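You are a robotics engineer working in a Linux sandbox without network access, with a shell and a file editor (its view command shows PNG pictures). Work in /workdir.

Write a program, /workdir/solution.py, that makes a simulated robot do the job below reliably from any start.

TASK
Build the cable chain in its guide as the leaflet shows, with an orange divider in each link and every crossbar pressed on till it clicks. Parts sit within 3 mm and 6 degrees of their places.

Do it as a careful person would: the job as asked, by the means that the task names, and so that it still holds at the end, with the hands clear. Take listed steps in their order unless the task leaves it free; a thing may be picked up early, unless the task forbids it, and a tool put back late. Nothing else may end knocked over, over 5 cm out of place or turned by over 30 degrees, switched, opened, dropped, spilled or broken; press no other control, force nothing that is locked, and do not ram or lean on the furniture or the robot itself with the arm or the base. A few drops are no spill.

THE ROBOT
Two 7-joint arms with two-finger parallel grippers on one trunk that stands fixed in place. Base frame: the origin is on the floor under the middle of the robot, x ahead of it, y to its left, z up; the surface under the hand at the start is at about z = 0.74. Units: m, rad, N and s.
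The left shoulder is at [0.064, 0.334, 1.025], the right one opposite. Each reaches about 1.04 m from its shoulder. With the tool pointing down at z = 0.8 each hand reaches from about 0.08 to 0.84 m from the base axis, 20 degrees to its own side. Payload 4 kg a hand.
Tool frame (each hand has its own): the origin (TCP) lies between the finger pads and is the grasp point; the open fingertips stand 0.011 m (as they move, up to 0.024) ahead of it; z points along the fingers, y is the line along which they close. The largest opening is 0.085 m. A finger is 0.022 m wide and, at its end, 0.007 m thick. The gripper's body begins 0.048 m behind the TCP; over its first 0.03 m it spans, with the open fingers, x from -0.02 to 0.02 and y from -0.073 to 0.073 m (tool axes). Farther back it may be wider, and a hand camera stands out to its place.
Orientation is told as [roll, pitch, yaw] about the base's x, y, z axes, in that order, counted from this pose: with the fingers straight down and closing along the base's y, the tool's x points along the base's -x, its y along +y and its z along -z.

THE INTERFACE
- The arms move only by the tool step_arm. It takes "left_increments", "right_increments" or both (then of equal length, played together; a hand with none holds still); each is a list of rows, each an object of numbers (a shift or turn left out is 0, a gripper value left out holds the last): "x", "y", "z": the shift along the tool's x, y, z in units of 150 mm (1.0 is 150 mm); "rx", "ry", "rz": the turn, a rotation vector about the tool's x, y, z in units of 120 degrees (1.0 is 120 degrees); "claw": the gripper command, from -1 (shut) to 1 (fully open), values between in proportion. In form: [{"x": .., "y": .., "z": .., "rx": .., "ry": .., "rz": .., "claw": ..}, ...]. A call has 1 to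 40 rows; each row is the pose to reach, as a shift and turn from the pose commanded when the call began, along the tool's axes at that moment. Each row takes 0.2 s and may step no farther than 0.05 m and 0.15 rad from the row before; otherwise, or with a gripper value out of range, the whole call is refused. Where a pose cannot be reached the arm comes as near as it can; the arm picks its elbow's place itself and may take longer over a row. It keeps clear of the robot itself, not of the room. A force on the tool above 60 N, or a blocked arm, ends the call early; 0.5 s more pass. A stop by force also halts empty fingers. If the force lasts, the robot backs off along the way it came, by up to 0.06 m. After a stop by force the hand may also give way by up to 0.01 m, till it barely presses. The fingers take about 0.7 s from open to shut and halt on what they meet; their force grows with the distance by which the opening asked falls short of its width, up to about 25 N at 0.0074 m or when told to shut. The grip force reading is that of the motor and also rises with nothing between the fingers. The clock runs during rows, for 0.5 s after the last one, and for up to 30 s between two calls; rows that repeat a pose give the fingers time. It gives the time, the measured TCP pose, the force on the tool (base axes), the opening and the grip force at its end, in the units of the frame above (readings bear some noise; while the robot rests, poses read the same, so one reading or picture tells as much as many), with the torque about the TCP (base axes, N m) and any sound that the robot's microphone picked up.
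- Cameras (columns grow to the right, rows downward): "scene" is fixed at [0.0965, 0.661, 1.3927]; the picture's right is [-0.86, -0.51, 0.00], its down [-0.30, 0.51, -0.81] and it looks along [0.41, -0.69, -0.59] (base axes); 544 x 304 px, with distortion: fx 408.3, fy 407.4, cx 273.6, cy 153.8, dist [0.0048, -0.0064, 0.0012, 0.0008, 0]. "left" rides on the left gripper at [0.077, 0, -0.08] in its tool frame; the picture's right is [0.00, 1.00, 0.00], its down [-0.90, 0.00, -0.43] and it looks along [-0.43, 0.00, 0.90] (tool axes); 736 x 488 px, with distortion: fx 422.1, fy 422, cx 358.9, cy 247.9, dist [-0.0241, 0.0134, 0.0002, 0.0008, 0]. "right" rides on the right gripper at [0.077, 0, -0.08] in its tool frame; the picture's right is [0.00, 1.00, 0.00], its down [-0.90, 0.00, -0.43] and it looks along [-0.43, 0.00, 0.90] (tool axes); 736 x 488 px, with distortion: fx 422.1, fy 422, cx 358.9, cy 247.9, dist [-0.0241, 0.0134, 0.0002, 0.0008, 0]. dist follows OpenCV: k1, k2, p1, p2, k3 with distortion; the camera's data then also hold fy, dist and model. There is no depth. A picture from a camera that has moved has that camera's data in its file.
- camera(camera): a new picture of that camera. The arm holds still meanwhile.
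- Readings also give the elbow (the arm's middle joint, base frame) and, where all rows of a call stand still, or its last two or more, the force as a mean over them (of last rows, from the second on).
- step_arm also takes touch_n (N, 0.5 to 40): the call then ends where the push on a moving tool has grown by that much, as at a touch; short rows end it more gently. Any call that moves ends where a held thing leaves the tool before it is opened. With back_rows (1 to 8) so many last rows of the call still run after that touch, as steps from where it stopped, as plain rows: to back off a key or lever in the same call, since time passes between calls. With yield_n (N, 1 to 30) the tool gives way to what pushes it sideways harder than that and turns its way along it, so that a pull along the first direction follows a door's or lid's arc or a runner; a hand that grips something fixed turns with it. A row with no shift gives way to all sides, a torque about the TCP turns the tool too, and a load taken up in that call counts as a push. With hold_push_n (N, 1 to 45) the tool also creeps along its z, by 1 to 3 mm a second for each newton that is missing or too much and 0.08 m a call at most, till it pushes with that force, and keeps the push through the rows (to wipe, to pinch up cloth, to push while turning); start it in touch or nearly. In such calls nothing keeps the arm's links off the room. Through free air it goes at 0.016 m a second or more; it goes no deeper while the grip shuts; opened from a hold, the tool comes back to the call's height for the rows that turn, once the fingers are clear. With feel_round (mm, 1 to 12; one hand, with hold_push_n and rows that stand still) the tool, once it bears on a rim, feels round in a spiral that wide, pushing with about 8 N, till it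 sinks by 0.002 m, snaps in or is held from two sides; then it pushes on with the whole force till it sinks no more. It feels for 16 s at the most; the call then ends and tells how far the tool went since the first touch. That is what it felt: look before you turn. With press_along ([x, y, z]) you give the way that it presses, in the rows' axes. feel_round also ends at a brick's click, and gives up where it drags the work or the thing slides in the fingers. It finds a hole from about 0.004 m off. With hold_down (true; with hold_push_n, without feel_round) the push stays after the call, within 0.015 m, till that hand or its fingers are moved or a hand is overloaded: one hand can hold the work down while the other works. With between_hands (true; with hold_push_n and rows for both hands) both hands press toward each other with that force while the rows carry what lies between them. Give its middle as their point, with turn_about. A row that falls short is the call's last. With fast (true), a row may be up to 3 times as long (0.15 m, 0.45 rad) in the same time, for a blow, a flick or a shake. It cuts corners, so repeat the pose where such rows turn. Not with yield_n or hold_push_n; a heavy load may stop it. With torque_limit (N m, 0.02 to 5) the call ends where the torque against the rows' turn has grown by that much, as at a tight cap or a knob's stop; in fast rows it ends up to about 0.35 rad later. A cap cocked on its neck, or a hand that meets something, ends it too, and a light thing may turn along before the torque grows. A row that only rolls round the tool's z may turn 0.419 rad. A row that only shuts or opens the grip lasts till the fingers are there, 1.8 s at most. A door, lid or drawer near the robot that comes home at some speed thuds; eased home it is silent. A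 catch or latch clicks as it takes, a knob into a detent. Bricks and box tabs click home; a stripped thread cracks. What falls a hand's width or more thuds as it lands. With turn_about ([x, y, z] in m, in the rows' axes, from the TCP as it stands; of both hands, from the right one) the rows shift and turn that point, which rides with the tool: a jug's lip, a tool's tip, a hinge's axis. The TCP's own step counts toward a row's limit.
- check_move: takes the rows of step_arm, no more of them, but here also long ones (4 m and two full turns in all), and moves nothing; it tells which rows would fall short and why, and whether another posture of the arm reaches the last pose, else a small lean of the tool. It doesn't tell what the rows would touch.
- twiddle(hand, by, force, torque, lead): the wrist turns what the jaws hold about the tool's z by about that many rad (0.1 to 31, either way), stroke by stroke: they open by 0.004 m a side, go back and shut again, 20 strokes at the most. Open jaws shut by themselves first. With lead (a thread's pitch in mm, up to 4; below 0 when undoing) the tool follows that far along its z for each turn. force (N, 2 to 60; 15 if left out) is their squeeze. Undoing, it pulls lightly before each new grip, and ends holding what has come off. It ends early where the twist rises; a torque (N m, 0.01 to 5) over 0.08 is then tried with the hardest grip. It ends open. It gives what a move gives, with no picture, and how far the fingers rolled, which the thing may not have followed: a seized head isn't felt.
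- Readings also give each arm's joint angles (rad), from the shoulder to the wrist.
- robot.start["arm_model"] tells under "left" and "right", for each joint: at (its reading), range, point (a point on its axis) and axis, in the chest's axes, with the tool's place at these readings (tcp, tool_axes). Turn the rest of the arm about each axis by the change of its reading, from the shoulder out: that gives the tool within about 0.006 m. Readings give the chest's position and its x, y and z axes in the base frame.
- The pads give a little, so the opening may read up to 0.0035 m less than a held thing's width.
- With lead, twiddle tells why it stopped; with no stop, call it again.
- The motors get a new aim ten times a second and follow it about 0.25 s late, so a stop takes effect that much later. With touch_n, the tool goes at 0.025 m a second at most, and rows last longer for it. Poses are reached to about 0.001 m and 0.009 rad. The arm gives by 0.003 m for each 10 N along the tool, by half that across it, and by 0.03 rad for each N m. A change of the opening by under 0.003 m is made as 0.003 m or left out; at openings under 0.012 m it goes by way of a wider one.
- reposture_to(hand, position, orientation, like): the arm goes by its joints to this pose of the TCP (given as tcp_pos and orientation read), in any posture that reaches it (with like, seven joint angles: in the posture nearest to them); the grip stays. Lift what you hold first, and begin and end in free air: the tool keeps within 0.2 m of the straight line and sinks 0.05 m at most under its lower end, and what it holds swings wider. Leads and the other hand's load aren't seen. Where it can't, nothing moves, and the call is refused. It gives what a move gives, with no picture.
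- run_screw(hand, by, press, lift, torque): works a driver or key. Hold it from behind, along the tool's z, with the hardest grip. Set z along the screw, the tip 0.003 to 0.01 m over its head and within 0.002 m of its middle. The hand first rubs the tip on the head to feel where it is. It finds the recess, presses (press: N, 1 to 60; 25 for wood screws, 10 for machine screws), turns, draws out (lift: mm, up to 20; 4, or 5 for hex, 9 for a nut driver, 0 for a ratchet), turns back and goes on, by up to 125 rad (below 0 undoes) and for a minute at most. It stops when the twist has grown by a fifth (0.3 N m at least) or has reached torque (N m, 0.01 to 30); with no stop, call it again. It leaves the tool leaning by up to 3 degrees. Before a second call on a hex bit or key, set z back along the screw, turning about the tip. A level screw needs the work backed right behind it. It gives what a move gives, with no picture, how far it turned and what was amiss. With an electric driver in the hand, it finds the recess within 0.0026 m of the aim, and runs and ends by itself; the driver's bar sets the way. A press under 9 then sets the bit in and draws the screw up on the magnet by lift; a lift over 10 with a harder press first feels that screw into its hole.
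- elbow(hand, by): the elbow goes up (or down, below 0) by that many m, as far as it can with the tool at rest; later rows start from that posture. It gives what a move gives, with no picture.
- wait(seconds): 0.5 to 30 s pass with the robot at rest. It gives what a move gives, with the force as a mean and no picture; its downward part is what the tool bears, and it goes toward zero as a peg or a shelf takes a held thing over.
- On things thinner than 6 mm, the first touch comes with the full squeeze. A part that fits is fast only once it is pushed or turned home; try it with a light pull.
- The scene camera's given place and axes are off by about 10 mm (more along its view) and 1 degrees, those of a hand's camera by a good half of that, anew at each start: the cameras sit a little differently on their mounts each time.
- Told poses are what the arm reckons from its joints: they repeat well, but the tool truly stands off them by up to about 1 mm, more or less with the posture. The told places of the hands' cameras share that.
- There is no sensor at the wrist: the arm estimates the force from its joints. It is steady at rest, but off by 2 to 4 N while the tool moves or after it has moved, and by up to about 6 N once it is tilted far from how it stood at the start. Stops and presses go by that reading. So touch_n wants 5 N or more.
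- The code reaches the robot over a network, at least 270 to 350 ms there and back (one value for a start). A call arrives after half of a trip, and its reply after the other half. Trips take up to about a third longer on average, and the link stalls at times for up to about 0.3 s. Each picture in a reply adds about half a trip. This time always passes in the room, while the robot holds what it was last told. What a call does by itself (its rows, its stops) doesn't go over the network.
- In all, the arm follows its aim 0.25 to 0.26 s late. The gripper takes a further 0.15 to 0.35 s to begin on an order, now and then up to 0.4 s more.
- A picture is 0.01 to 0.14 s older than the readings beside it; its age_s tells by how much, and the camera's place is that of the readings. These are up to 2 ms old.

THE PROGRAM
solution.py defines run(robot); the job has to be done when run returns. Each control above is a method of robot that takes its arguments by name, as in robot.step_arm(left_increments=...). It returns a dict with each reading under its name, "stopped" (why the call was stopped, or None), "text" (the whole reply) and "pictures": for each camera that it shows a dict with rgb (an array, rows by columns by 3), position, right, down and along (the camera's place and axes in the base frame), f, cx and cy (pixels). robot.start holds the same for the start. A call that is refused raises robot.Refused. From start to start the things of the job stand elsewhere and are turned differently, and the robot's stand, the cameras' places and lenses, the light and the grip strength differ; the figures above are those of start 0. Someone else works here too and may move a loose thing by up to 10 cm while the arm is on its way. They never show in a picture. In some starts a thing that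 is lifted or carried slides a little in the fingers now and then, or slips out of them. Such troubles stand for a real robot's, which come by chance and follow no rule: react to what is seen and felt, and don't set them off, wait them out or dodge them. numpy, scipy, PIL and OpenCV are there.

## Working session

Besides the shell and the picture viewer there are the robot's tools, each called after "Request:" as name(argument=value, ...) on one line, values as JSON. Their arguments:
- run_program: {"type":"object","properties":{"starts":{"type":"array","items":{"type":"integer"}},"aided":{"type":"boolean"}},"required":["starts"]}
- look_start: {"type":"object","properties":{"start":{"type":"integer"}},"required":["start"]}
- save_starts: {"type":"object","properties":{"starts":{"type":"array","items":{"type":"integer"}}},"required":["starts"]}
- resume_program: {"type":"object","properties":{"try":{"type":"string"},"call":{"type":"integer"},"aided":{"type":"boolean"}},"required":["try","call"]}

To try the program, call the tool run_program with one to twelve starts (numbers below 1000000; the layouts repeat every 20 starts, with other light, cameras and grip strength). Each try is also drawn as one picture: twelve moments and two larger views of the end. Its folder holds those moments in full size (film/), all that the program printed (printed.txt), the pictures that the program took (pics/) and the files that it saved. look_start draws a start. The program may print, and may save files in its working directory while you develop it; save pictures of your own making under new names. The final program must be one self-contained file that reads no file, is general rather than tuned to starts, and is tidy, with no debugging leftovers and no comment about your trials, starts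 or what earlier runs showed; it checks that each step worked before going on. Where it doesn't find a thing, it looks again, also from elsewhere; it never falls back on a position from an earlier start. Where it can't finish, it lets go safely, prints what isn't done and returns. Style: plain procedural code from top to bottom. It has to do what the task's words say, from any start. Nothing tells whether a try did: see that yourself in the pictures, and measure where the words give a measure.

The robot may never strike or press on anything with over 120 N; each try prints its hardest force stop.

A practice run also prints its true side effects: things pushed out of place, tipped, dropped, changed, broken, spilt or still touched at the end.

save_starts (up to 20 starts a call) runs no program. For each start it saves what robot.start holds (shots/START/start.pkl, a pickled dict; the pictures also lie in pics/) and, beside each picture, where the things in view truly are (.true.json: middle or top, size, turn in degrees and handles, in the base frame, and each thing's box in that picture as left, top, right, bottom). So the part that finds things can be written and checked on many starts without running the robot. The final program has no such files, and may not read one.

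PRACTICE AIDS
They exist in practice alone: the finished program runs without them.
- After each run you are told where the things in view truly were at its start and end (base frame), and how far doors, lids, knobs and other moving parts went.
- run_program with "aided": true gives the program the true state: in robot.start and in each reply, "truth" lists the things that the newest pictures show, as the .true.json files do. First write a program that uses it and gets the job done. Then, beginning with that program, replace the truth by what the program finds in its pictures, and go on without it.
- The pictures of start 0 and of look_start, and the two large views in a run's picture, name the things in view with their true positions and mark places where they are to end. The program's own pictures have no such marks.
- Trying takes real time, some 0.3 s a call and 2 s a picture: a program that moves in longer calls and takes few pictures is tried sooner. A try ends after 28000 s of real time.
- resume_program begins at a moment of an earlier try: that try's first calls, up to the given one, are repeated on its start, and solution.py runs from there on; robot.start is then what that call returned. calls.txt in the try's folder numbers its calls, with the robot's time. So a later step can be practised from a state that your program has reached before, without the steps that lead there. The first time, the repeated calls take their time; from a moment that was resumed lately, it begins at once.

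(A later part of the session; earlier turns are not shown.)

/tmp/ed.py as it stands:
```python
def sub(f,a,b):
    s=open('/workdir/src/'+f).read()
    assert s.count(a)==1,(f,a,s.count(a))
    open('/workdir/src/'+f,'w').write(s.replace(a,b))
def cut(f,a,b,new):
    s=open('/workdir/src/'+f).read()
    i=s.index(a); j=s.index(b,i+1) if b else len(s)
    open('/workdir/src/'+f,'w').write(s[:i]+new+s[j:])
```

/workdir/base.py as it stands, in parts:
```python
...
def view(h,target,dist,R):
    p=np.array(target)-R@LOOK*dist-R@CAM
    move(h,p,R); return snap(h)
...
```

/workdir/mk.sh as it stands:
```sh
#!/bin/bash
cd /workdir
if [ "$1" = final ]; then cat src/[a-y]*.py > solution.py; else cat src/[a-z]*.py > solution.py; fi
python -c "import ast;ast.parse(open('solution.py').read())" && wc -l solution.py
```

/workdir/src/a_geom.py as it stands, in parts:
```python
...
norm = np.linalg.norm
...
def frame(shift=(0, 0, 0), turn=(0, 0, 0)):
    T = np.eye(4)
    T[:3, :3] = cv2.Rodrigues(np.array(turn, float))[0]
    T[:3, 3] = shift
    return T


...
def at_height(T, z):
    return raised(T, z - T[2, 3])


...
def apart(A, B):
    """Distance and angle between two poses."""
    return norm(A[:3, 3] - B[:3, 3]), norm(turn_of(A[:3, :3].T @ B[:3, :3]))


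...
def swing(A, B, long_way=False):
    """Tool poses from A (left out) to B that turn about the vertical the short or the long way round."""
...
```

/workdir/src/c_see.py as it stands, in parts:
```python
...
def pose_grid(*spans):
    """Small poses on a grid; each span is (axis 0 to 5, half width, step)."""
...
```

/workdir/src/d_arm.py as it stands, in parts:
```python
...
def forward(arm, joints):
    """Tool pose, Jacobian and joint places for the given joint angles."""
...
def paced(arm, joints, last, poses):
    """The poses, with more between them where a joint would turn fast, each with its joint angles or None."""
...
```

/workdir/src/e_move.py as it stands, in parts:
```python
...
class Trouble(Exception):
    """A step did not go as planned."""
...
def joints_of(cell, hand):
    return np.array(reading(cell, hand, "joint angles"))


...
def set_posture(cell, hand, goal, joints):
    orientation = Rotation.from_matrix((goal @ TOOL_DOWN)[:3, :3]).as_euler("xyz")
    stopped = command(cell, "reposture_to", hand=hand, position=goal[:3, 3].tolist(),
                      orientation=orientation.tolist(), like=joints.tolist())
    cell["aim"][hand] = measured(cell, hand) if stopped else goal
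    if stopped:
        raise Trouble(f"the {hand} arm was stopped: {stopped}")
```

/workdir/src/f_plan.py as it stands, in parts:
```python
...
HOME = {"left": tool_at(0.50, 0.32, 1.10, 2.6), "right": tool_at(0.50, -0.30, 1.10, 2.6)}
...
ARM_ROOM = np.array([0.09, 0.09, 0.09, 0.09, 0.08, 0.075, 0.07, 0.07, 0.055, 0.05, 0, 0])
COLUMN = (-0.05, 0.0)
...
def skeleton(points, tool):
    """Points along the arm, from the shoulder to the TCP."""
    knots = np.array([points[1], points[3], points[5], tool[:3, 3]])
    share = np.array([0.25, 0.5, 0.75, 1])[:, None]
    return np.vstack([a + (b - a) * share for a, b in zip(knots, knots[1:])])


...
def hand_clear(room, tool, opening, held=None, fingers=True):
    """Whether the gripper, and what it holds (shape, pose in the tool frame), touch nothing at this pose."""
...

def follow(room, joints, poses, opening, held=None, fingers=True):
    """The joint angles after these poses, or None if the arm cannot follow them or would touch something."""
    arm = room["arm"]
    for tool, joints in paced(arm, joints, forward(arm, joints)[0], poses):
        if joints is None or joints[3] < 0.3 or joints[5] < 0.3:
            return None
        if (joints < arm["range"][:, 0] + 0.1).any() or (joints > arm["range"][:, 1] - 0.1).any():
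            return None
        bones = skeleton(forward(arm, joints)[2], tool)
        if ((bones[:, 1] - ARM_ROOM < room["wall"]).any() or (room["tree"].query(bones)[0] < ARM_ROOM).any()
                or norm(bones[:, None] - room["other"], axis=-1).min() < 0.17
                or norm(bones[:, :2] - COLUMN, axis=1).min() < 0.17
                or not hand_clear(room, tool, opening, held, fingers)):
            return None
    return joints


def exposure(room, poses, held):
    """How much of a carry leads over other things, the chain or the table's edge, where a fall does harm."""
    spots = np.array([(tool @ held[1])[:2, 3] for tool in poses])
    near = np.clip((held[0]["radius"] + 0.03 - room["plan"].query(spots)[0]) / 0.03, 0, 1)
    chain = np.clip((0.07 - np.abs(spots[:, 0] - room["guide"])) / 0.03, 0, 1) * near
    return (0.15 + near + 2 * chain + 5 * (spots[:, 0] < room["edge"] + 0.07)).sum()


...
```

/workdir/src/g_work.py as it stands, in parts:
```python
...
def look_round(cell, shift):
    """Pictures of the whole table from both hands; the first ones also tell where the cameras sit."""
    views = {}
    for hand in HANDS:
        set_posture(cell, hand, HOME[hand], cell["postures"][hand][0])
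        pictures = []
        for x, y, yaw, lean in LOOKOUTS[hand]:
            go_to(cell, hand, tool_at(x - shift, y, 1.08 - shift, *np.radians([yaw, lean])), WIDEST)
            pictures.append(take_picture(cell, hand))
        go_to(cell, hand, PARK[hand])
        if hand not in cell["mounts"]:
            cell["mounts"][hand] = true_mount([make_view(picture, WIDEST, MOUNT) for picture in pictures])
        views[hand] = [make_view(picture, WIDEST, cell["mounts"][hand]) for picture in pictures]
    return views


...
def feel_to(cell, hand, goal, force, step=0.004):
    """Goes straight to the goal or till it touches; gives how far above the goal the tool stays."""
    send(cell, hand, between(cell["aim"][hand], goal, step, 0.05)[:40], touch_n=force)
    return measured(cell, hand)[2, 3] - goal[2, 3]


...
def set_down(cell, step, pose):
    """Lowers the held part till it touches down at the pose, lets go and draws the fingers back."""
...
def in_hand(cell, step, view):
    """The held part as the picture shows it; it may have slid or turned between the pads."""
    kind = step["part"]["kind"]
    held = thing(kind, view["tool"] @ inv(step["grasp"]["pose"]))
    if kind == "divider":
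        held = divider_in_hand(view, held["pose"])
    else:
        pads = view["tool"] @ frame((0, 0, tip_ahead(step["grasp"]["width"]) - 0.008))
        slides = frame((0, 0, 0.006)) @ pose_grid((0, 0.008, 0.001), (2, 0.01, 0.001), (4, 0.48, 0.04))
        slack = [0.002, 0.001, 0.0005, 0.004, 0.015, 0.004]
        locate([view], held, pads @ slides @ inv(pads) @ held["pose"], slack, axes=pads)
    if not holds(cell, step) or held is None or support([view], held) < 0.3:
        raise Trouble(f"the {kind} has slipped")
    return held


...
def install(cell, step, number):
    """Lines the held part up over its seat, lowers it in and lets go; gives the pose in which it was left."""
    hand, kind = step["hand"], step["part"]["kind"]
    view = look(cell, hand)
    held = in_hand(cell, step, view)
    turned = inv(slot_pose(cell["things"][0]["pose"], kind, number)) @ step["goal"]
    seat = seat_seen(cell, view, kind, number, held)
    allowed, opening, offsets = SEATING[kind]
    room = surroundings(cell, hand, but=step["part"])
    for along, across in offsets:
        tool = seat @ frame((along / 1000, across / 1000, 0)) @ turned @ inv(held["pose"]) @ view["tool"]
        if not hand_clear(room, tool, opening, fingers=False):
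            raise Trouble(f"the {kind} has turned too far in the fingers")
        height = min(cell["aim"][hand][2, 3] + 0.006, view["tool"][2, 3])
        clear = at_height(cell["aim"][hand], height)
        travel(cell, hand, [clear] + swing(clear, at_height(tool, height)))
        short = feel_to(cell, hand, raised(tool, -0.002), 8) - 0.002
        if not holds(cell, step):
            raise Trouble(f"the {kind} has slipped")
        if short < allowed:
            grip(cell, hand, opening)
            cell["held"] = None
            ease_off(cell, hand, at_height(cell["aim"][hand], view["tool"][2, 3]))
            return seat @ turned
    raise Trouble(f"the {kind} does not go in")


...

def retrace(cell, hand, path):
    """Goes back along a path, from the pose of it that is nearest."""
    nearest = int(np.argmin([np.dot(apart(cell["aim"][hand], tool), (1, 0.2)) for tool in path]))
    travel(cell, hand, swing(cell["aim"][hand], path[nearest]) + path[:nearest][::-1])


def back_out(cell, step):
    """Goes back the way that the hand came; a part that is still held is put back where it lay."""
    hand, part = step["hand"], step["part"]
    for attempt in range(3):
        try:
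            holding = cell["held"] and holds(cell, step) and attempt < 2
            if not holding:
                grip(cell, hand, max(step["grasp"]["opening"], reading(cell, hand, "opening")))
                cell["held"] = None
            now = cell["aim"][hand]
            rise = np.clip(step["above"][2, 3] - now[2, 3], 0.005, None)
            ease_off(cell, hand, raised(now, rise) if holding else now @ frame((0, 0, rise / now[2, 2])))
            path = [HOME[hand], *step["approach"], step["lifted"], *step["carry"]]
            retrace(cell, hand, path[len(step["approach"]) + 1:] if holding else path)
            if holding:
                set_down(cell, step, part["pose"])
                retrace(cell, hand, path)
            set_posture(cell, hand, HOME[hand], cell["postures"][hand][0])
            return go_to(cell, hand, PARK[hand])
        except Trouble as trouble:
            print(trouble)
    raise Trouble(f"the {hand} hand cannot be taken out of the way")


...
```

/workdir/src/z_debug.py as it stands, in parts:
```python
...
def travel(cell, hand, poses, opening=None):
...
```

```bash
cd /workdir && cat src/c_stray.py; cat src/a_geom.py
```

```text
# ---------------------------------------------------------------- finding parts that lie anyhow

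# kind: the kinds whose colour can be taken for its own
ALIKE = {"link": ("link", "end bracket", "leaflet"), "end bracket": ("link", "guide", "crossbar", "leaflet"),
         "divider": ("divider", "leaflet"), "crossbar": ("crossbar", "leaflet")}
SQUARE = Rotation.create_group("O").as_matrix()


def has_colour(colour, kind):
    red, green, blue = np.moveaxis(colour + 0.01, -1, 0)
    grey = (red + blue > 2.17 * green) & (red < 1.45 * green)
    return {"link": grey & (green < 0.7), "end bracket": grey & (green > 0.4), "divider": red > 2.3 * blue,
            "crossbar": grey & (green > 0.6) & (blue > 0.99 * red)}[kind]


def on_open_table(cell, points):
    """Which points lie over the table and not behind the leaflet."""
    local = place(inv(of_kind(cell["things"], "leaflet")[0]["pose"]), points)
    x, y = points[..., 0], points[..., 1]
    behind = (np.abs(local[..., 0]) < 0.21) & (local[..., 1] > 0)
    return (x > cell["edge"] + 0.003) & (x < 1.0) & (y > cell["wall"] + 0.003) & (y < 0.45) & ~behind


def off_clutter(cell, points):
    return cKDTree(cell["clutter"]).query(points[..., :2], distance_upper_bound=0.01)[0] > 0.008


def covered(view, things):
    """Which pixels show one of the things."""
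    mask = np.zeros(view["clear"].shape, np.uint8)
    for item in things:
        for solid in item["shape"]["solids"]:
            corners = place(inv(view["camera"]) @ item["pose"], solid)
            if corners[:, 2].min() > 0.01:
                cv2.fillConvexPoly(mask, cv2.convexHull(to_pixels(view, corners).astype(np.int32)), 1)
    return cv2.dilate(mask, np.ones((4, 4))) > 0


def with_evidence(cell, view, kind):
    """The view with, per pixel, 1 where only a missing part of the kind fits, -1 where none can be, else 0."""
    evidence = np.where(has_colour(view["colour"], kind), 1.0, -1.0)
    if kind == "divider":
        # glare makes a divider as pale as the rack's wood, so only deep orange counts on the rack
        red, green, blue = np.moveaxis(view["colour"] + 0.01, -1, 0)
        evidence = np.where(covered(view, of_kind(cell["things"], "rack")),
                            np.interp(red / green, (1.75, 2.05), (-0.2, 1)),
                            np.interp(red / blue, (1.3, 1.7, 2.4), (-1, 0.6, 1)))
    v, u = np.indices(evidence.shape)
    rays = np.dstack([(u - view["cx"]) / view["f"], (v - view["cy"]) / view["fy"], np.ones(u.shape)])
    rays, eye = rays @ view["camera"][:3, :3].T, view["camera"][:3, 3]
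    beyond = ~on_open_table(cell, eye + rays * (TABLE - eye[2]) / np.minimum(rays[..., 2:], -1e-3))
    evidence[beyond] = evidence[beyond].clip(None, 0)
    screened = covered(view, cell["things"])
    evidence[screened] = evidence[screened].clip(-0.2)
    evidence[covered(view, [item for item in cell["things"] if item["kind"] in ALIKE[kind]])] = 0
    return dict(view, evidence=cv2.GaussianBlur(evidence.astype(np.float32), (0, 0), 1.5))


def votes(views, points):
    """The mean evidence for a table of points, over the pictures that show them."""
    total, count = 0, 0.7
    for view in views:
        uv = to_pixels(view, place(inv(view["camera"]), points))
        shown = in_picture(view, uv) * sample(view["clear"], uv)
        total, count = total + shown * sample(view["evidence"], uv), count + shown
    return total / count


def likely_spots(cell, views, kind):
    """The places on the table where most of the kind's colour is not accounted for."""
    spots = map_points(0)
    mass = np.max([votes(views, map_points(z)) for z in (0.003, 0.012, 0.024, 0.04)], axis=0)
    mass = (mass - 0.15).clip(0) * on_open_table(cell, spots) * off_clutter(cell, spots)
    mass = cv2.GaussianBlur(mass, (0, 0), 0.4 * SHAPES[kind]["radius"] / CELL)
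    peaks = np.argwhere((mass == cv2.dilate(mass, np.ones((21, 21)))) & (mass > 0.01))
    return [spots[i, j] for i, j in peaks[np.argsort(-mass[tuple(peaks.T)])[:6]]]


def jiggled(shape, poses, shift, turn, random):
    """The poses moved at random about the shape's middle; none sinks into the table."""
    moved = poses.copy()
    moved[:, :3, :3] = Rotation.from_rotvec(random.normal(0, turn, (len(poses), 3))).as_matrix() @ poses[:, :3, :3]
    moved[:, :3, 3] += (poses - moved)[:, :3, :3] @ shape["middle"] + random.normal(0, shift, (len(poses), 3))
    moved[:, 2, 3] = np.maximum(moved[:, 2, 3], TABLE - (moved[:, 2, :3] @ shape["hull"].T).min(1))
    return moved


def relief(things, spot):
    """The heights of the upright things round a spot, as a picture of 200 by 200 mm."""
    heights = np.zeros((200, 200), np.float32)
    solids = [place(item["pose"], solid) for item in things for solid in item["shape"]["solids"]
              if item["kind"] != "leaflet" and tilt_of(item["pose"]) < 0.1]
    for solid in sorted(solids, key=lambda solid: solid[:, 2].max()):
        corners = np.rint(1000 * (solid - spot)[:, :2] + 100).astype(np.int32)
        cv2.fillConvexPoly(heights, cv2.convexHull(corners), solid[:, 2].max() - 0.0015)
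    return cv2.erode(heights, np.ones((3, 3)))


def colour_merit(scene, shape, poses):
    """How well the evidence covers the shape at each pose; lower poses are likelier, but not those within things."""
    skin = shape["skin"][::len(shape["skin"]) // 120]
    points = skin @ np.swapaxes(poses[:, :3, :3], 1, 2) + poses[:, None, :3, 3]
    within = points[..., 2] < sample(scene["relief"], 1000 * (points - scene["spot"])[..., :2] + 100, cv2.INTER_NEAREST)
    return (votes(scene["views"], points) - 3 * (points[..., 2] - TABLE) - 1.5 * within).mean(1)


def colour_guesses(scene, shape, free, random):
    """Poses near the scene's spot that fit the evidence: any if free is 1, those flat on the table if it is 0."""
    shift, turn = np.array([1, 1, free]), np.array([free, free, 1])
    poses = np.tile(frame(scene["spot"] - (0, 0, 0.1)), (960, 1, 1))
    poses[:, :3, :3] = np.tile(SQUARE, (40, 1, 1))
    poses[:, :3, 3] -= poses[:, :3, :3] @ shape["middle"]
    poses = jiggled(shape, poses, 0.2 * shape["radius"] * shift, turn, random)
    poses[:, 2, 3] += free * random.uniform(0, max(scene["relief"][70:130, 70:130].max() - TABLE, 0), len(poses))
    merits = colour_merit(scene, shape, poses)
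    for size in np.geomspace(1, 0.1, 40):
        trials = jiggled(shape, poses, 0.006 * size * shift, 0.25 * size * turn, random)
        tried = colour_merit(scene, shape, trials)
        poses[tried > merits], merits = trials[tried > merits], np.maximum(tried, merits)
    return distinct(shape, poses[np.argsort(-merits)], 16 if free else 8, 0.2 * shape["radius"])


def pose_anyhow(views, kind, spot, known):
    """How well the pictures bear out a part of the kind near the spot, however it lies, and that part."""
    shape, random, rated = SHAPES[kind], np.random.default_rng(0), []
    views = [view for view in views if in_picture(view, to_pixels(view, place(inv(view["camera"]), spot)), 30)]
    scene = {"views": views, "spot": spot, "relief": relief(known, spot)}
    for pose in [T for free in (0, 1) if views for T in colour_guesses(scene, shape, free, random)]:
        item = thing(kind, pose)
        for size, blur in ((1, 2.5), (0.5, 1.5)):
            trials = jiggled(shape, np.tile(item["pose"], (600, 1, 1)), 0.002 * size, 0.07 * size, random)
            trials[0] = item["pose"]
            item["pose"] = trials[edge_scores(views, item, trials, known, blur)[0].argmax()]
        fit(views, item, [0.004] * 3 + [0.1] * 3, known, reaches=(3, 2, 2))
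        merit = colour_merit(scene, shape, item["pose"][None])[0]
        rated.append((support(views, item, known) + 0.3 * (merit - 0.4), item))
    score, item = max(rated, key=lambda pair: pair[0], default=(0, thing(kind, frame(spot))))
    rest = on_table(shape, settled(shape, item["pose"]), *middle_of(item)[:2])
    if corner_shift(shape, rest, item["pose"]).max() < 0.003:
        item["pose"] = rest
    if kind == "divider" and tilt_of(item["pose"]) > np.pi / 2:
        # a divider's two ends are alike
        item["pose"] = item["pose"] @ frame((0, 0, 0.03), (np.pi, 0, 0))
    return score, item
"""Builds the cable chain: five links, the end bracket, five dividers, five crossbars.

Poses are 4x4 matrices. Shapes are written in millimetres, all else is in metres.
"""
from itertools import product

import cv2
import numpy as np
from scipy import fft
from scipy.spatial import ConvexHull, cKDTree
from scipy.spatial.transform import Rotation

inv = np.linalg.inv
norm = np.linalg.norm
HANDS = ("left", "right")
TABLE = 0.740
WIDEST = 0.085
TOOL_DOWN = np.diag([-1.0, 1.0, -1.0, 1.0])
MOUNT = np.array([[0, -0.903, -0.4296, 0.077], [1, 0, 0, 0], [0, -0.4296, 0.903, -0.0804], [0, 0, 0, 1]])
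EDGE = 0.03
CORNERS = np.array(list(product((0, 1), (2, 3), (4, 5))))
CELL = 0.0025
MAP_X, MAP_Y = (0.2, 1.099), (-0.65, 0.469)
LAYERS = (0.002, 0.013, 0.035, 0.265)
ON_TABLE = [0.01, 0.01, 1e-4, 2e-4, 2e-4, 0.1]


# ---------------------------------------------------------------- poses

def frame(shift=(0, 0, 0), turn=(0, 0, 0)):
    T = np.eye(4)
    T[:3, :3] = cv2.Rodrigues(np.array(turn, float))[0]
    T[:3, 3] = shift
    return T


def flat(x, y, z, yaw):
    return frame((x, y, z), (0, 0, yaw))


def tool_at(x, y, z, yaw=0.0, lean=0.0):
    """Tool pose; yaw is where the camera looks, lean swings the fingers that way."""
    return flat(x, y, z, yaw) @ frame(turn=(0, -lean, 0)) @ TOOL_DOWN


def raised(T, by):
    return frame((0, 0, by)) @ T


def at_height(T, z):
    return raised(T, z - T[2, 3])


def turn_of(R):
    return Rotation.from_matrix(R[:3, :3]).as_rotvec()


def tilt_of(T):
    return np.arccos(np.clip(T[2, 2], -1, 1))


def wrap(angle):
    return (angle + np.pi) % (2 * np.pi) - np.pi


def place(T, points):
    return points @ T[:3, :3].T + T[:3, 3]


def adjoint(T):
    """The matrix that carries a small shift and turn from the frame T into the frame that T is told in."""
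    return np.block([[T[:3, :3], np.cross(T[:3, 3], T[:3, :3].T).T], [np.zeros((3, 3)), T[:3, :3]]])


def apart(A, B):
    """Distance and angle between two poses."""
    return norm(A[:3, 3] - B[:3, 3]), norm(turn_of(A[:3, :3].T @ B[:3, :3]))


def between(A, B, step, turn):
    """Poses from A (left out) to B in steps no longer than given."""
    distance, angle = apart(A, B)
    count = max(1, int(np.ceil(max(distance / step, angle / turn))))
    w = turn_of(A[:3, :3].T @ B[:3, :3])
    poses = []
    for s in np.arange(1, count + 1) / count:
        T = A @ frame(turn=w * s)
        T[:3, 3] = A[:3, 3] + (B[:3, 3] - A[:3, 3]) * s
        poses.append(T)
    return poses


def heading(T):
    """Yaw of a tool pose, told by its closing axis."""
    return np.arctan2(-T[0, 1], T[1, 1])


def swing(A, B, long_way=False):
    """Tool poses from A (left out) to B that turn about the vertical the short or the long way round."""
    yaw = wrap(heading(B) - heading(A))
    if long_way:
        yaw -= np.copysign(2 * np.pi, yaw)
    rest = turn_of((flat(0, 0, 0, yaw) @ A)[:3, :3].T @ B[:3, :3])
    shift = B[:3, 3] - A[:3, 3]
    count = int(max(norm(shift) / 0.04, (abs(yaw) + norm(rest)) / 0.14)) + 1
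    poses = []
    for s in np.arange(1, count + 1) / count:
        T = flat(0, 0, 0, yaw * s) @ A @ frame(turn=rest * s)
        T[:3, 3] = A[:3, 3] + shift * s
        poses.append(T)
    return poses
```

```bash
cd /workdir && cat /tmp/ed.py && python - <<'EOF'
import sys; sys.path.insert(0,'/tmp')
from ed import *
cut('f_plan.py','def follow(','def exposure(','''def arm_clear(room, joints, tool, spare):
    """Whether the arm, in this posture, keeps off the room and off its limits; spare is 1 for a wide berth."""
    if joints is None:
        return False
    bones, (low, high) = skeleton(forward(room["arm"], joints)[2], tool), room["arm"]["range"].T
    need = ARM_ROOM - 0.015 * (1 - spare)
    return (min(joints[3], joints[5]) > 0.1 + 0.2 * spare
            and np.minimum(joints - low, high - joints).min() > 0.03 + 0.07 * spare
            and (bones[:, 1] - need > room["wall"]).all() and (room["tree"].query(bones)[0] > need).all()
            and norm(bones[:, None] - room["other"], axis=-1).min() > 0.15 + 0.02 * spare
            and norm(bones[:, :2] - COLUMN, axis=1).min() > 0.15 + 0.02 * spare)


def follow(room, joints, poses, opening, held=None, fingers=True, spare=1):
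    """The joint angles after these poses, or None if the arm cannot follow them or would touch something."""
    for tool, joints in paced(room["arm"], joints, forward(room["arm"], joints)[0], poses):
        if not (arm_clear(room, joints, tool, spare) and hand_clear(room, tool, opening, held, fingers)):
            return None
    return joints


''')
sub('g_work.py','''        slides = frame((0, 0, 0.006)) @ pose_grid((0, 0.008, 0.001), (2, 0.01, 0.001), (4, 0.48, 0.04))
''','''        # a crossbar is held by its rim alone: it cannot slide far without falling
        down, turn = (0.002, 0.08) if kind == "crossbar" else (0.008, 0.48)
        slides = frame((0, 0, down - 0.002)) @ pose_grid((0, 0.008, 0.001), (2, down + 0.002, 0.001), (4, turn, 0.04))
''')
cut('g_work.py','''        if not hand_clear(room, tool, opening, fingers=False):''','''        short = feel_to(''','''        height = min(cell["aim"][hand][2, 3] + 0.006, view["tool"][2, 3])
        clear = at_height(cell["aim"][hand], height)
        poses = [clear] + swing(clear, at_height(tool, height))
        if follow(room, joints_of(cell, hand), poses + [tool], opening, fingers=False, spare=0) is None:
            raise Trouble(f"the {kind} has turned too far in the fingers")
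        travel(cell, hand, poses)
''')
cut('g_work.py','def retrace(','def back_out(','''def retrace(cell, step, holding):
    """Goes back along the planned way, in the planned posture, to its start or to where the part was lifted."""
    hand, home = step["hand"], HOME[step["hand"]]
    way = list(paced(cell["arms"][hand], step["posture"], home, [home, *step["approach"], step["lifted"]]))
    way = way[-1:] if holding else way
    way += paced(cell["arms"][hand], way[-1][1], step["lifted"], step["carry"])
    nearest = int(np.argmin([np.dot(apart(cell["aim"][hand], tool), (1, 0.2)) for tool, _ in way]))
    tool, joints = way[nearest]
    travel(cell, hand, swing(cell["aim"][hand], tool))
    if np.abs(joints - joints_of(cell, hand)).max() > 0.15:
        set_posture(cell, hand, tool, joints)
    travel(cell, hand, [tool for tool, _ in way[nearest::-1]])


''')
cut('g_work.py','''            path = [HOME[hand], *step''','''            set_posture(cell, hand, HOME[hand], cell["postures"][hand][0])
            return go_to''','''            retrace(cell, step, holding)
            if holding:
                set_down(cell, step, part["pose"])
                retrace(cell, step, False)
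''')
EOF
./mk.sh; cat t4.py
```

```text
def sub(f,a,b):
    s=open('/workdir/src/'+f).read()
    assert s.count(a)==1,(f,a,s.count(a))
    open('/workdir/src/'+f,'w').write(s.replace(a,b))
def cut(f,a,b,new):
    s=open('/workdir/src/'+f).read()
    i=s.index(a); j=s.index(b,i+1) if b else len(s)
    open('/workdir/src/'+f,'w').write(s[:i]+new+s[j:])
1866 solution.py
from lib import *
def world(run,st,n=12):
    L=load_log(run,st); cell=new_cell(pickle.load(open(f'shots/{st%20}/start.pkl','rb')))
    cell['things']=things_of(L[n]); V=[view_of(L[k],L) for k in range(1,12)]; cell['edge'],cell['wall']=table_bounds(V); cell['clutter']=clutter(V,things_of(L[12]))
    for t in cell['things']:
        if t['kind']=='divider' and abs(t['pose'][2,3]-0.748)<0.001 and tilt_of(t['pose'])<0.1 and not t['built']: t['rack']=of_kind(cell['things'],'rack')[0]
    return cell
def describe(p):
    g=p['grasp']; a,b=p['part']['pose']@g['pose'],p['goal']@g['pose']
    f=lambda T:f'{np.degrees(np.arcsin(-T[2,0])):.0f}'+(f'r{np.degrees(np.arcsin(T[2,1])):.0f}' if abs(T[2,1])>0.05 else '')
    return p['hand'][0].upper()+f(a)+('' if (p['way']=='build') else f"(>{f(b)} w{g.get('width',0)*1000:.0f} {p['way']} c{g.get('cost',0):.1f} t{np.degrees(tilt_of(p['goal'])):.0f})")
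def play(cell,tag,kinds=NEEDED):
    out='';t0=time.time()
    for t in cell['things']:
        if t['kind']=='divider' and abs(t['pose'][2,3]-0.748)<0.001: t['rack']=1
    for kind,n in [(a,k+1) for a,c in NEEDED.items() for k in range(c)]:
        G=slot_pose(cell['things'][0]['pose'],kind,n); goals=[G]+([G@flat(0,0,0,np.pi)] if kind in('divider','crossbar') else [])
        if kind not in kinds:
            next(t for t in cell['things'] if t['kind']==kind and not t['built']).update(pose=G,built=True); continue
        for tr in range(5):
            p=plan_step(cell,kind,goals)
            if not p: out+=f' {kind[0]}{n}:NONE{[t["pose"][:2,3].round(2).tolist() for t in cell["things"] if t["kind"]==kind and not t["built"]]}'; break
            out+=f' {p["part"]["kind"][0]}{n}:'+describe(p)
            part=p['part']; part['pose']=p['goal']; part['built']=(p['way']=='build')
            if (p['way']=='build'): break
            part['pose']=on_table(part['shape'],settled(part['shape'],part['pose']),*middle_of(part)[:2])
    print(tag,f'{time.time()-t0:.0f}s',out,flush=True)
if __name__=='__main__':
  W=pickle.load(open('worlds.pkl','rb'))
  for s in map(int,sys.argv[1:]):
    if s>=1000: cell=world(15,s)
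    else:
        cell=new_cell(pickle.load(open(f'shots/{s%20}/start.pkl','rb')))
        cell['things']=[thing(k,P) for k,P in W[s][0]]; cell['edge'],cell['wall']=W[s][1]
        rack=cell['things'][2]['pose']; cell['things']+=[thing('divider',rack@frame((0,0.042*k,0.008))) for k in range(-2,3)]
    play(cell,s)
```

```bash
cd /workdir && python - <<'EOF'
import sys; sys.path.insert(0,'/tmp')
from ed import *
cut('g_work.py','def retrace(','def back_out(','''def retrace(cell, step, holding):
    """Goes back along the planned way, in the planned posture, to its start or to where the part was lifted."""
    hand, home = step["hand"], HOME[step["hand"]]
    way = list(paced(cell["arms"][hand], step["posture"], home,
                     [home, *step["approach"], step["lifted"], *step["carry"]]))
    way = way[[tool is step["lifted"] for tool, _ in way].index(True):] if holding else way
    nearest = int(np.argmin([np.dot(apart(cell["aim"][hand], tool), (1, 0.2)) for tool, _ in way]))
    tool, joints = way[nearest]
    travel(cell, hand, swing(cell["aim"][hand], tool))
    if joints is not None and np.abs(joints - joints_of(cell, hand)).max() > 0.15:
        set_posture(cell, hand, tool, joints)
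    travel(cell, hand, [tool for tool, _ in way[nearest::-1]])


''')
EOF
./mk.sh; (python t4.py 1 17 20 22 23 25 27 30 34 35 > v/p1.txt 2>&1 &) ; python t4.py 36 39 1000 1002 1004 1007 1009 1010 1011 1013 > v/p2.txt 2>&1; sleep 20; cat v/p1.txt v/p2.txt; grep -n "" runs/025_start81/full.txt | sed -n '/crossbar at/,$p' | tail -n 32| cut -c1-200
```

```text
1866 solution.py
1 39s  c1:R-23(>-23 w58 move c0.8 t0) l1:L-15 l2:L-22 l3:R-8 l4:R-8 l5:R-0 e1:R-38 d1:R-15 d2:R-15 d3:R-7 d4:R0 d5:R0 c1:R-15 c2:R-15 c3:R-7 c4:R7(>7 w18 move c0.2 t0) c4:R-0 c5:R34r34(>34r34 w0 drag c0.0 t0) c5:R-30(>-30 w18 askew c1.6 t0) c5:R-0
17 17s  l1:L-7 l2:L-15 l3:R-15 l4:R-15 l5:R-30(>-30 w6 move c1.1 t0) l5:R-8 e1:L0(>0 w58 move c0.0 t0) e1:R-8 d1:R-22 d2:R-15 d3:R-15 d4:R-15 d5:R-8 c1:L-7 c2:R-15 c3:R-15 c4:R-8 c5:R0
20 18s  l1:L0 l2:L0 l3:L0 l4:R0 l5:R0 e1:L0 d1:R-0 d2:R-0 d3:R-0 d4:R-0 d5:R0 c1:R8 c2:R0 c3:R-0 c4:R0 c5:R0
22 31s  c1:R-0(>-0 w18 move c0.1 t0) l1:L-0 l2:L0 l3:L-0 l4:R0 l5:R0 e1:R-7 d1:R-8 d2:R-0 d3:R-0 d4:R-0 d5:R-0 c1:L0 c2:R0 c3:R0 c4:R-15 c5:R7(>7 w18 move c0.2 t0) c5:R0
36 37s  l1:L0 l2:L-0 l3:R-0 l4:R-0 l5:R-0 e1:L-8 d1:R0 d2:R0 d3:R0 d4:R0 d5:R0 c1:R-0 c2:R-0 c3:R0 c4:R8 c5:R-0(>-0 w18 move c0.2 t0) c5:R-0
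39 17s  l1:L-7 l2:L-15 l3:L-7 l4:R-15 l5:R-8 e1:R-38 d1:R-23 d2:R-15 d3:R-7 d4:R-7 d5:R-7 c1:L-8 c2:R-15 c3:R-7 c4:R-30 c5:R23
1000 18s  l1:L0 l2:L0 l3:L0 l4:R0 l5:R-0 e1:L-0 d1:R0 d2:R-0 d3:R-0 d4:R-0 d5:R-0 c1:R8 c2:R0 c3:R0 c4:R0 c5:R0
1002 31s  c1:R-0(>-0 w18 move c0.1 t0) l1:L-0 l2:L0 l3:L0 l4:R0 l5:R-0 e1:R-7 d1:R-8 d2:R-0 d3:R-0 d4:R-0 d5:R-0 c1:L0 c2:R0 c3:R-0 c4:R-15 c5:R8(>8 w18 move c0.2 t0) c5:R-0
1004 10s  l1:L0 l2:L-7 l3:R-0 l4:R-0 l5:R-0 e1:R-30 d1:R-15 d2:R-7 d3:R0 d4:R0 d5:R0 c1:R-15 c2:R-7 c3:R0 c4:R-30 c5:R8(>8 w18 move c0.2 t0) c5:R-0
1007 6s  l1:L-8 l2:R-0 l3:R-0 l4:R0 l5:R-0 e1:L-38 d1:R-7 d2:R0 d3:R0 d4:R0 d5:R0 c1:R-8 c2:R0 c3:R0 c4:R0 c5:R0
1009 13s  l1:L0 l2:L0 l3:L0 l4:R-0 l5:R-0 e1:L-7 d1:R-8 d2:R-0 d3:R-0 d4:R-0 d5:R-0 c1:R-8 c2:R-0 c3:R-0 c4:R0 c5:R-23(>-23 w18 move c0.6 t0) c5:R-0
1010 8s  l1:L0 l2:L-0 l3:R0 l4:R-0 l5:R15 e1:R0 d1:R0 d2:R0 d3:R0 d4:R0 d5:R0 c1:R-0 c2:R-0 c3:R0 c4:R0 c5:R0
1011 25s  l1:L0 l2:L0 l3:R-0 l4:R-0 l5:R-0 e1:R-7 d1:R0 d2:R-0 d3:R-0 d4:R-0 d5:R-0 c1:R0 c2:R-0 c3:R0 c4:R0 c5:R8(>8 w18 move c0.2 t0) c5:R0
1013 9s  l1:L0 l2:L0 l3:L0 l4:R0 l5:R0 e1:L-22 d1:R-8 d2:R-0 d3:R-0 d4:R-0 d5:R-0 c1:R-8 c2:R-15 c3:R0 c4:R0 c5:R8(>8 w18 move c0.2 t0) c5:R0
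116:  #63 anyhow crossbar 11v 0.89 [0.532, -0.222, 0.747] tilt 0 true off [-0.27 -0.39  0.  ] tilt 0
117:  #67 anyhow crossbar 4v 0.82 [0.532, -0.223, 0.747] tilt 0 true off [-0.16 -0.79  0.  ] tilt 0
118:== t906 crossbar at [ 0.53 -0.22] right lean 0 build
119:  #68 spot True [-0.19 -0.24 -0.08] 0.77
120:   feel 8 short 0.0 off [-0.15  0.17] F [-0.1, 0.9, 1.4]  
121:  #69 held [-0.03  0.16 -0.74 -0.1   1.14 -0.11] 0.7 0.058
122:   seat [1.07 1.03 0.22 0.   0.   0.  ]
123:   feel 8 short 1.8 off [-0.03  0.01] F [-1.8, -0.6, 4.6]  
124:   feel 22 short 29.9 off [0.15 0.01] F [-3.0, -1.3, 3.8] stop snap
125:== t955 crossbar at [ 0.9  -0.52] right lean 24 drag w0 tilt 0>0 lean>24 to [ 0.83 -0.52]
126:  #70 spot True [ 0.6  -0.12  0.17] 0.82
127:   feel 8 short -0.1 off [-0.1   0.22] F [-0.8, 0.2, 2.2]  
128:   feel 6 short 3.1 off [ 0.5  -0.08] F [-1.8, -0.2, 5.4]  
129:stock ends at 81 missing ['crossbar'] wall -0.585
130:  #81 anyhow crossbar 11v 0.84 [0.835, -0.518, 0.747] tilt 0 true off [-1.06 -0.79  0.  ] tilt 0
131:  #81 anyhow crossbar 11v 0.39 [0.701, -0.312, 0.744] tilt 3 true off [  -2.56 -126.69  -32.25] tilt 0
132:== t1078 crossbar at [ 0.83 -0.52] right lean -23 askew w18 tilt 0>0 lean>-23 to [0.52 0.  ]
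133:  #82 spot True [ 0.57 -0.64  0.08] 0.93
134:   feel 8 short -0.8 off [-0.22 -0.26] F [0.1, 0.4, 1.5]  
135:   grip 0.0185
136:   feel 7 short 3.6 off [ 0.15 -0.23] F [-1.0, 1.9, 3.5] stop 
137:stock ends at 93 missing ['crossbar'] wall -0.588
138:  #93 anyhow crossbar 11v 0.74 [0.53, 0.007, 0.747] tilt 0 true off [ 0.66 -0.29  0.  ] tilt 0
139:  #97 anyhow crossbar 4v 0.86 [0.53, 0.007, 0.747] tilt 0 true off [0.83 0.11 0.  ] tilt 0
140:== t1227 crossbar at [0.53 0.01] right lean -0 build
141:  #98 spot True [-0.98  0.27 -0.06] 0.77
142:   feel 8 short -0.2 off [-0.51 -0.28] F [0.4, 0.9, 1.2]  
143:  #99 held [ 0.6   0.04  0.04 -0.   -0.19  0.02] 0.6 0.058
144:   seat [1.21 1.32 0.31 0.   0.   0.  ]
145:   feel 8 short 2.5 off [-0.06 -0.15] F [-3.6, -0.5, 5.9]  
146:   feel 22 short 29.5 off [0.47 0.1 ] F [-1.1, 0.9, 1.1] stop snap
147:The chain is built.
```

```bash
cd /workdir && sleep 60; tail -n +5 v/p1.txt
```

```text
23 94s  l1:L-0 l2:L-0 l3:L-0 l4:R0 l5:R-0 e1:L-0 d1:R0 d2:R0 d3:R0 d4:R0 d5:R0 c1:L-0 c2:L-0 c3:R0 c4:R0 c5:R-7(>-7 w18 move c0.2 t0) c5:R-0
25 8s  l1:L-15 l2:L0 l3:L-7 l4:R0 l5:R-0 e1:R-45 d1:R-15 d2:R-8 d3:R-8 d4:R-0 d5:R-0 c1:R-15 c2:R-7 c3:R-7 c4:R-8 c5:R0
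27 6s  l1:L-7 l2:R0 l3:R0 l4:R0 l5:R-0 e1:L-37 d1:R-7 d2:R0 d3:R0 d4:R0 d5:R0 c1:R-8 c2:R-0 c3:R0 c4:R0 c5:R0
30 8s  l1:L0 l2:L0 l3:R0 l4:R-0 l5:R15 e1:R0 d1:R-0 d2:R-0 d3:R-0 d4:R-0 d5:R-0 c1:R-0 c2:R0 c3:R0 c4:R0 c5:R0
34 17s  l1:L-8 l2:L-15 l3:R-15 l4:R-15 l5:R-8 e1:L-15(>-15 w5 move c0.5 t0) e1:R-8 d1:R-23 d2:R-15 d3:R-15 d4:R-15 d5:R-8 c1:R-30 c2:R-15 c3:R-30 c4:R-15 c5:R15
35 11s  l1:L0 l2:L0 l3:L0 l4:R0 l5:R-0 e1:L-15 d1:R-8 d2:R-0 d3:R-0 d4:R-0 d5:R-0 c1:R-8 c2:R0 c3:R0 c4:R8 c5:R-0(>-0 w18 move c0.1 t0) c5:R0
```

Request:
run_program(starts=[105,103,98,96,97,99], aided=true)

```text
start 105: the program ran to its end; ended at 1676 s after 608 calls; force stops 0; side effects: none; picture: runs/026_start105/film.png
truly, at the start (base frame, m): chain link middle [0.529, 0.082, 0.757], turned 100.0 degrees; divider middle [0.517, -0.273, 0.763], turned -87.0 degrees; chain link middle [0.567, 0.275, 0.757], turned 77.0 degrees; divider middle [0.559, -0.271, 0.763], turned -87.0 degrees; chain link middle [0.502, -0.025, 0.757], turned 174.0 degrees; divider middle [0.601, -0.268, 0.763], turned -87.0 degrees; chain link middle [0.472, -0.132, 0.757], turned 132.0 degrees; divider middle [0.643, -0.266, 0.763], turned -87.0 degrees; chain link middle [0.72, 0.04, 0.757], turned 99.0 degrees; divider middle [0.685, -0.264, 0.763], turned -87.0 degrees; end bracket middle [0.779, 0.255, 0.757], turned -151.0 degrees; crossbar middle [0.62, -0.353, 0.747], turned 68.0 degrees; crossbar middle [0.448, -0.294, 0.747], turned 21.0 degrees; crossbar middle [0.481, -0.399, 0.747], turned -34.0 degrees; crossbar middle [0.745, -0.398, 0.747], turned -52.0 degrees; crossbar middle [0.735, -0.187, 0.747], turned 162.0 degrees
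truly, at the end (base frame, m): chain link middle [0.654, 0.0, 0.761], turned -90.0 degrees; chain link middle [0.654, 0.056, 0.761], turned -90.0 degrees; divider middle [0.654, -0.085, 0.763], turned -90.0 degrees; chain link middle [0.654, -0.056, 0.761], turned -90.0 degrees; divider middle [0.654, -0.028, 0.763], turned -90.0 degrees; chain link middle [0.654, -0.112, 0.761], turned -90.0 degrees; divider middle [0.654, 0.027, 0.763], turned -90.0 degrees; chain link middle [0.653, 0.112, 0.761], turned -90.0 degrees; divider middle [0.654, 0.084, 0.763], turned -90.0 degrees; end bracket middle [0.654, -0.163, 0.761], turned -90.0 degrees; crossbar middle [0.654, 0.028, 0.776], turned 90.0 degrees; crossbar middle [0.654, -0.14, 0.776], turned -90.0 degrees; crossbar middle [0.654, -0.084, 0.776], turned -90.0 degrees; crossbar middle [0.654, 0.084, 0.776], turned -90.0 degrees; oak sample middle [0.508, 0.44, 0.748], turned -4.0 degrees; brown mailer right inner wall middle [0.548, 0.544, 0.741], turned to 0.0 degrees (shut 90.0, open 0.0)
truly, parts that move: brown mailer right inner wall turns from 90 (shut) to 0 (open) degrees: 0 at the start, 0 to 0 on the way, 0 at the end
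crossbar 1: the right arm was stopped: stopped in row 12 (right hand): the held thing left the tool; the commanded pose is now the measured one
crossbar 1: the left arm was stopped: stopped in row 16 (left hand): the held thing left the tool; the commanded pose is now the measured one
crossbar 5: the right arm was stopped: stopped in row 6 (right hand): the held thing left the tool; the commanded pose is now the measured one
The chain is built.

start 103: the program ran to its end; ended at 1041 s after 388 calls; force stops 0; side effects: none; picture: runs/026_start103/film.png
truly, at the start (base frame, m): chain link middle [0.562, 0.287, 0.757], turned -180.0 degrees; divider middle [0.398, -0.283, 0.763], turned -101.0 degrees; chain link middle [0.584, 0.043, 0.757], turned 95.0 degrees; divider middle [0.439, -0.292, 0.763], turned -101.0 degrees; chain link middle [0.403, 0.109, 0.757], turned 178.0 degrees; divider middle [0.48, -0.3, 0.763], turned -101.0 degrees; chain link middle [0.378, 0.016, 0.757], turned 5.0 degrees; divider middle [0.521, -0.308, 0.763], turned -101.0 degrees; chain link middle [0.398, -0.407, 0.757], turned -88.0 degrees; divider middle [0.562, -0.317, 0.763], turned -101.0 degrees; end bracket middle [0.394, 0.24, 0.757], turned -161.0 degrees; crossbar middle [0.29, -0.394, 0.747], turned 105.0 degrees; crossbar middle [0.659, -0.352, 0.747], turned 155.0 degrees; crossbar middle [0.423, -0.072, 0.747], turned -156.0 degrees; crossbar middle [0.314, -0.106, 0.747], turned 66.0 degrees; crossbar middle [0.565, -0.402, 0.747], turned 82.0 degrees
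truly, at the end (base frame, m): chain link middle [0.503, 0.112, 0.761], turned -90.0 degrees; divider middle [0.503, 0.084, 0.763], turned -90.0 degrees; chain link middle [0.504, -0.001, 0.761], turned -90.0 degrees; divider middle [0.504, 0.027, 0.763], turned -90.0 degrees; chain link middle [0.504, 0.056, 0.761], turned -90.0 degrees; divider middle [0.504, -0.029, 0.763], turned -90.0 degrees; chain link middle [0.504, -0.057, 0.761], turned -90.0 degrees; divider middle [0.504, -0.085, 0.763], turned -90.0 degrees; chain link middle [0.504, -0.113, 0.761], turned -90.0 degrees; divider middle [0.504, -0.141, 0.763], turned -90.0 degrees; end bracket middle [0.504, -0.163, 0.761], turned -90.0 degrees; crossbar middle [0.504, -0.141, 0.776], turned -90.0 degrees; crossbar middle [0.504, -0.029, 0.776], turned 90.0 degrees; crossbar middle [0.503, 0.084, 0.776], turned -90.0 degrees; crossbar middle [0.504, 0.028, 0.776], turned 90.0 degrees; crossbar middle [0.504, -0.085, 0.776], turned 90.0 degrees
link 2: the link is no longer where it was
The chain is built.

start 98: the program ran to its end; ended at 866 s after 340 calls; force stops 0; side effects: none; picture: runs/026_start98/film.png
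truly, at the start (base frame, m): chain link middle [0.484, 0.31, 0.757], turned -170.0 degrees; divider middle [0.367, -0.277, 0.763], turned -87.0 degrees; chain link middle [0.382, 0.091, 0.757], turned 16.0 degrees; divider middle [0.409, -0.275, 0.763], turned -87.0 degrees; chain link middle [0.35, -0.063, 0.757], turned -166.0 degrees; divider middle [0.451, -0.272, 0.763], turned -87.0 degrees; chain link middle [0.384, -0.173, 0.757], turned -77.0 degrees; divider middle [0.493, -0.27, 0.763], turned -87.0 degrees; chain link middle [0.291, -0.207, 0.757], turned 80.0 degrees; divider middle [0.535, -0.267, 0.763], turned -87.0 degrees; end bracket middle [0.645, 0.223, 0.757], turned 20.0 degrees; crossbar middle [0.607, -0.237, 0.747], turned 176.0 degrees; crossbar middle [0.656, -0.356, 0.747], turned -1.0 degrees; crossbar middle [0.548, -0.42, 0.747], turned -134.0 degrees; crossbar middle [0.295, -0.372, 0.747], turned -62.0 degrees; crossbar middle [0.397, -0.364, 0.747], turned -22.0 degrees
truly, at the end (base frame, m): chain link middle [0.503, 0.112, 0.761], turned -90.0 degrees; divider middle [0.504, -0.14, 0.763], turned -90.0 degrees; chain link middle [0.504, 0.056, 0.761], turned -90.0 degrees; divider middle [0.504, -0.084, 0.763], turned -90.0 degrees; chain link middle [0.504, 0.0, 0.761], turned -90.0 degrees; divider middle [0.504, -0.028, 0.763], turned -90.0 degrees; chain link middle [0.504, -0.056, 0.761], turned -90.0 degrees; divider middle [0.504, 0.028, 0.763], turned -90.0 degrees; chain link middle [0.504, -0.112, 0.761], turned -90.0 degrees; divider middle [0.504, 0.084, 0.763], turned -90.0 degrees; end bracket middle [0.503, -0.162, 0.761], turned -90.0 degrees; crossbar middle [0.504, 0.084, 0.776], turned 90.0 degrees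; crossbar middle [0.504, 0.028, 0.776], turned -90.0 degrees; crossbar middle [0.504, -0.084, 0.776], turned -90.0 degrees; crossbar middle [0.504, -0.14, 0.776], turned 90.0 degrees; crossbar middle [0.504, -0.028, 0.776], turned -90.0 degrees
The chain is built.

start 96: the program ran to its end; ended at 833 s after 334 calls; force stops 0; side effects: none; picture: runs/026_start96/film.png
truly, at the start (base frame, m): chain link middle [0.328, 0.147, 0.757], turned -8.0 degrees; divider middle [0.365, -0.365, 0.763], turned -87.0 degrees; chain link middle [0.375, -0.029, 0.757], turned -32.0 degrees; divider middle [0.407, -0.363, 0.763], turned -87.0 degrees; chain link middle [0.523, 0.191, 0.757], turned -3.0 degrees; divider middle [0.449, -0.36, 0.763], turned -87.0 degrees; chain link middle [0.322, -0.158, 0.757], turned 179.0 degrees; divider middle [0.491, -0.358, 0.763], turned -87.0 degrees; chain link middle [0.358, -0.265, 0.757], turned 176.0 degrees; divider middle [0.533, -0.355, 0.763], turned -87.0 degrees; end bracket middle [0.447, 0.29, 0.757], turned 114.0 degrees; crossbar middle [0.407, -0.437, 0.747], turned -90.0 degrees; crossbar middle [0.506, -0.469, 0.747], turned 136.0 degrees; crossbar middle [0.67, -0.344, 0.747], turned -154.0 degrees; crossbar middle [0.33, -0.477, 0.747], turned -43.0 degrees; crossbar middle [0.544, -0.275, 0.747], turned 139.0 degrees
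truly, at the end (base frame, m): chain link middle [0.504, 0.006, 0.761], turned -90.0 degrees; divider middle [0.504, -0.191, 0.763], turned -89.0 degrees; chain link middle [0.504, -0.05, 0.761], turned -90.0 degrees; divider middle [0.504, -0.134, 0.763], turned -90.0 degrees; chain link middle [0.503, 0.062, 0.761], turned -90.0 degrees; divider middle [0.504, -0.079, 0.763], turned -90.0 degrees; chain link middle [0.504, -0.106, 0.761], turned -90.0 degrees; divider middle [0.504, -0.023, 0.763], turned -90.0 degrees; chain link middle [0.504, -0.163, 0.761], turned -90.0 degrees; divider middle [0.504, 0.034, 0.763], turned -89.0 degrees; end bracket middle [0.504, -0.213, 0.761], turned -90.0 degrees; crossbar middle [0.504, -0.078, 0.776], turned -90.0 degrees; crossbar middle [0.504, -0.134, 0.776], turned -90.0 degrees; crossbar middle [0.504, -0.022, 0.776], turned -90.0 degrees; crossbar middle [0.504, -0.191, 0.776], turned -90.0 degrees; crossbar middle [0.504, 0.034, 0.776], turned 90.0 degrees
The chain is built.

start 97: the program ran to its end; ended at 868 s after 360 calls; force stops 0; side effects: none; picture: runs/026_start97/film.png
truly, at the start (base frame, m): chain link middle [0.599, 0.192, 0.757], turned -152.0 degrees; divider middle [0.563, -0.294, 0.763], turned -88.0 degrees; chain link middle [0.561, 0.071, 0.757], turned 1.0 degrees; divider middle [0.605, -0.293, 0.763], turned -88.0 degrees; chain link middle [0.542, -0.028, 0.757], turned 177.0 degrees; divider middle [0.647, -0.291, 0.763], turned -88.0 degrees; chain link middle [0.528, -0.124, 0.757], turned 5.0 degrees; divider middle [0.689, -0.29, 0.763], turned -88.0 degrees; chain link middle [0.904, -0.227, 0.757], turned 153.0 degrees; divider middle [0.731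, -0.288, 0.763], turned -88.0 degrees; end bracket middle [0.664, 0.337, 0.757], turned -150.0 degrees; crossbar middle [0.511, -0.38, 0.747], turned 93.0 degrees; crossbar middle [0.64, -0.347, 0.747], turned -101.0 degrees; crossbar middle [0.648, -0.412, 0.747], turned 99.0 degrees; crossbar middle [0.492, -0.209, 0.747], turned -122.0 degrees; crossbar middle [0.796, -0.363, 0.747], turned -160.0 degrees
truly, at the end (base frame, m): chain link middle [0.703, 0.112, 0.761], turned -90.0 degrees; chain link middle [0.704, 0.057, 0.761], turned -90.0 degrees; chain link middle [0.704, 0.001, 0.761], turned -90.0 degrees; chain link middle [0.704, -0.055, 0.761], turned -90.0 degrees; divider middle [0.704, 0.029, 0.763], turned -90.0 degrees; chain link middle [0.704, -0.11, 0.761], turned -90.0 degrees; divider middle [0.703, 0.084, 0.763], turned 89.0 degrees; end bracket middle [0.704, -0.161, 0.761], turned -90.0 degrees; crossbar middle [0.704, -0.083, 0.776], turned -90.0 degrees; crossbar middle [0.704, 0.029, 0.776], turned 90.0 degrees; crossbar middle [0.704, -0.138, 0.776], turned 90.0 degrees; crossbar middle [0.703, 0.084, 0.776], turned -90.0 degrees; crossbar middle [0.704, -0.027, 0.776], turned -90.0 degrees; oak sample middle [0.558, 0.44, 0.748], turned -4.0 degrees; divider rest middle [0.647, -0.291, 0.748], turned -88.0 degrees; walnut sample middle [0.698, 0.44, 0.748], turned 3.0 degrees
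truly, parts that move: brown mailer right inner wall turns from 90 (shut) to 0 (open) degrees: 0 at the start, 0 to 0 on the way, 0 at the end
The chain is built.

start 99: the program ran to its end; ended at 994 s after 394 calls; force stops 0; side effects: none; picture: runs/026_start99/film.png
truly, at the start (base frame, m): chain link middle [0.518, 0.279, 0.757], turned -71.0 degrees; divider middle [0.567, -0.321, 0.763], turned -87.0 degrees; chain link middle [0.559, 0.082, 0.757], turned -35.0 degrees; divider middle [0.609, -0.319, 0.763], turned -87.0 degrees; chain link middle [0.573, -0.025, 0.757], turned -179.0 degrees; divider middle [0.651, -0.317, 0.763], turned -87.0 degrees; chain link middle [0.551, -0.121, 0.757], turned -175.0 degrees; divider middle [0.693, -0.315, 0.763], turned -87.0 degrees; chain link middle [0.564, -0.208, 0.757], turned -172.0 degrees; divider middle [0.735, -0.313, 0.763], turned -87.0 degrees; end bracket middle [0.669, 0.285, 0.757], turned -150.0 degrees; crossbar middle [0.692, -0.398, 0.747], turned -135.0 degrees; crossbar middle [0.846, -0.419, 0.747], turned -56.0 degrees; crossbar middle [0.571, -0.437, 0.747], turned 55.0 degrees; crossbar middle [0.473, -0.215, 0.747], turned -130.0 degrees; crossbar middle [0.787, -0.217, 0.747], turned 16.0 degrees
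truly, at the end (base frame, m): chain link middle [0.703, 0.113, 0.761], turned -90.0 degrees; divider middle [0.703, -0.138, 0.763], turned -90.0 degrees; chain link middle [0.703, 0.057, 0.761], turned -90.0 degrees; divider middle [0.703, -0.082, 0.763], turned -90.0 degrees; chain link middle [0.703, 0.001, 0.761], turned -90.0 degrees; divider middle [0.703, -0.027, 0.763], turned -90.0 degrees; chain link middle [0.703, -0.055, 0.761], turned -90.0 degrees; divider middle [0.704, 0.029, 0.763], turned 90.0 degrees; chain link middle [0.703, -0.11, 0.761], turned -90.0 degrees; divider middle [0.703, 0.085, 0.763], turned 90.0 degrees; end bracket middle [0.703, -0.16, 0.761], turned -90.0 degrees; crossbar middle [0.703, -0.027, 0.776], turned 90.0 degrees; crossbar middle [0.703, -0.083, 0.776], turned 90.0 degrees; crossbar middle [0.703, -0.138, 0.776], turned -90.0 degrees; crossbar middle [0.703, 0.085, 0.776], turned -90.0 degrees; crossbar middle [0.703, 0.029, 0.776], turned 90.0 degrees
truly, parts that move: brown mailer right inner wall turns from 90 (shut) to 0 (open) degrees: 0 at the start, 0 to 0 on the way, 0 at the end
link 1: the link is not in the fingers
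The chain is built.
```

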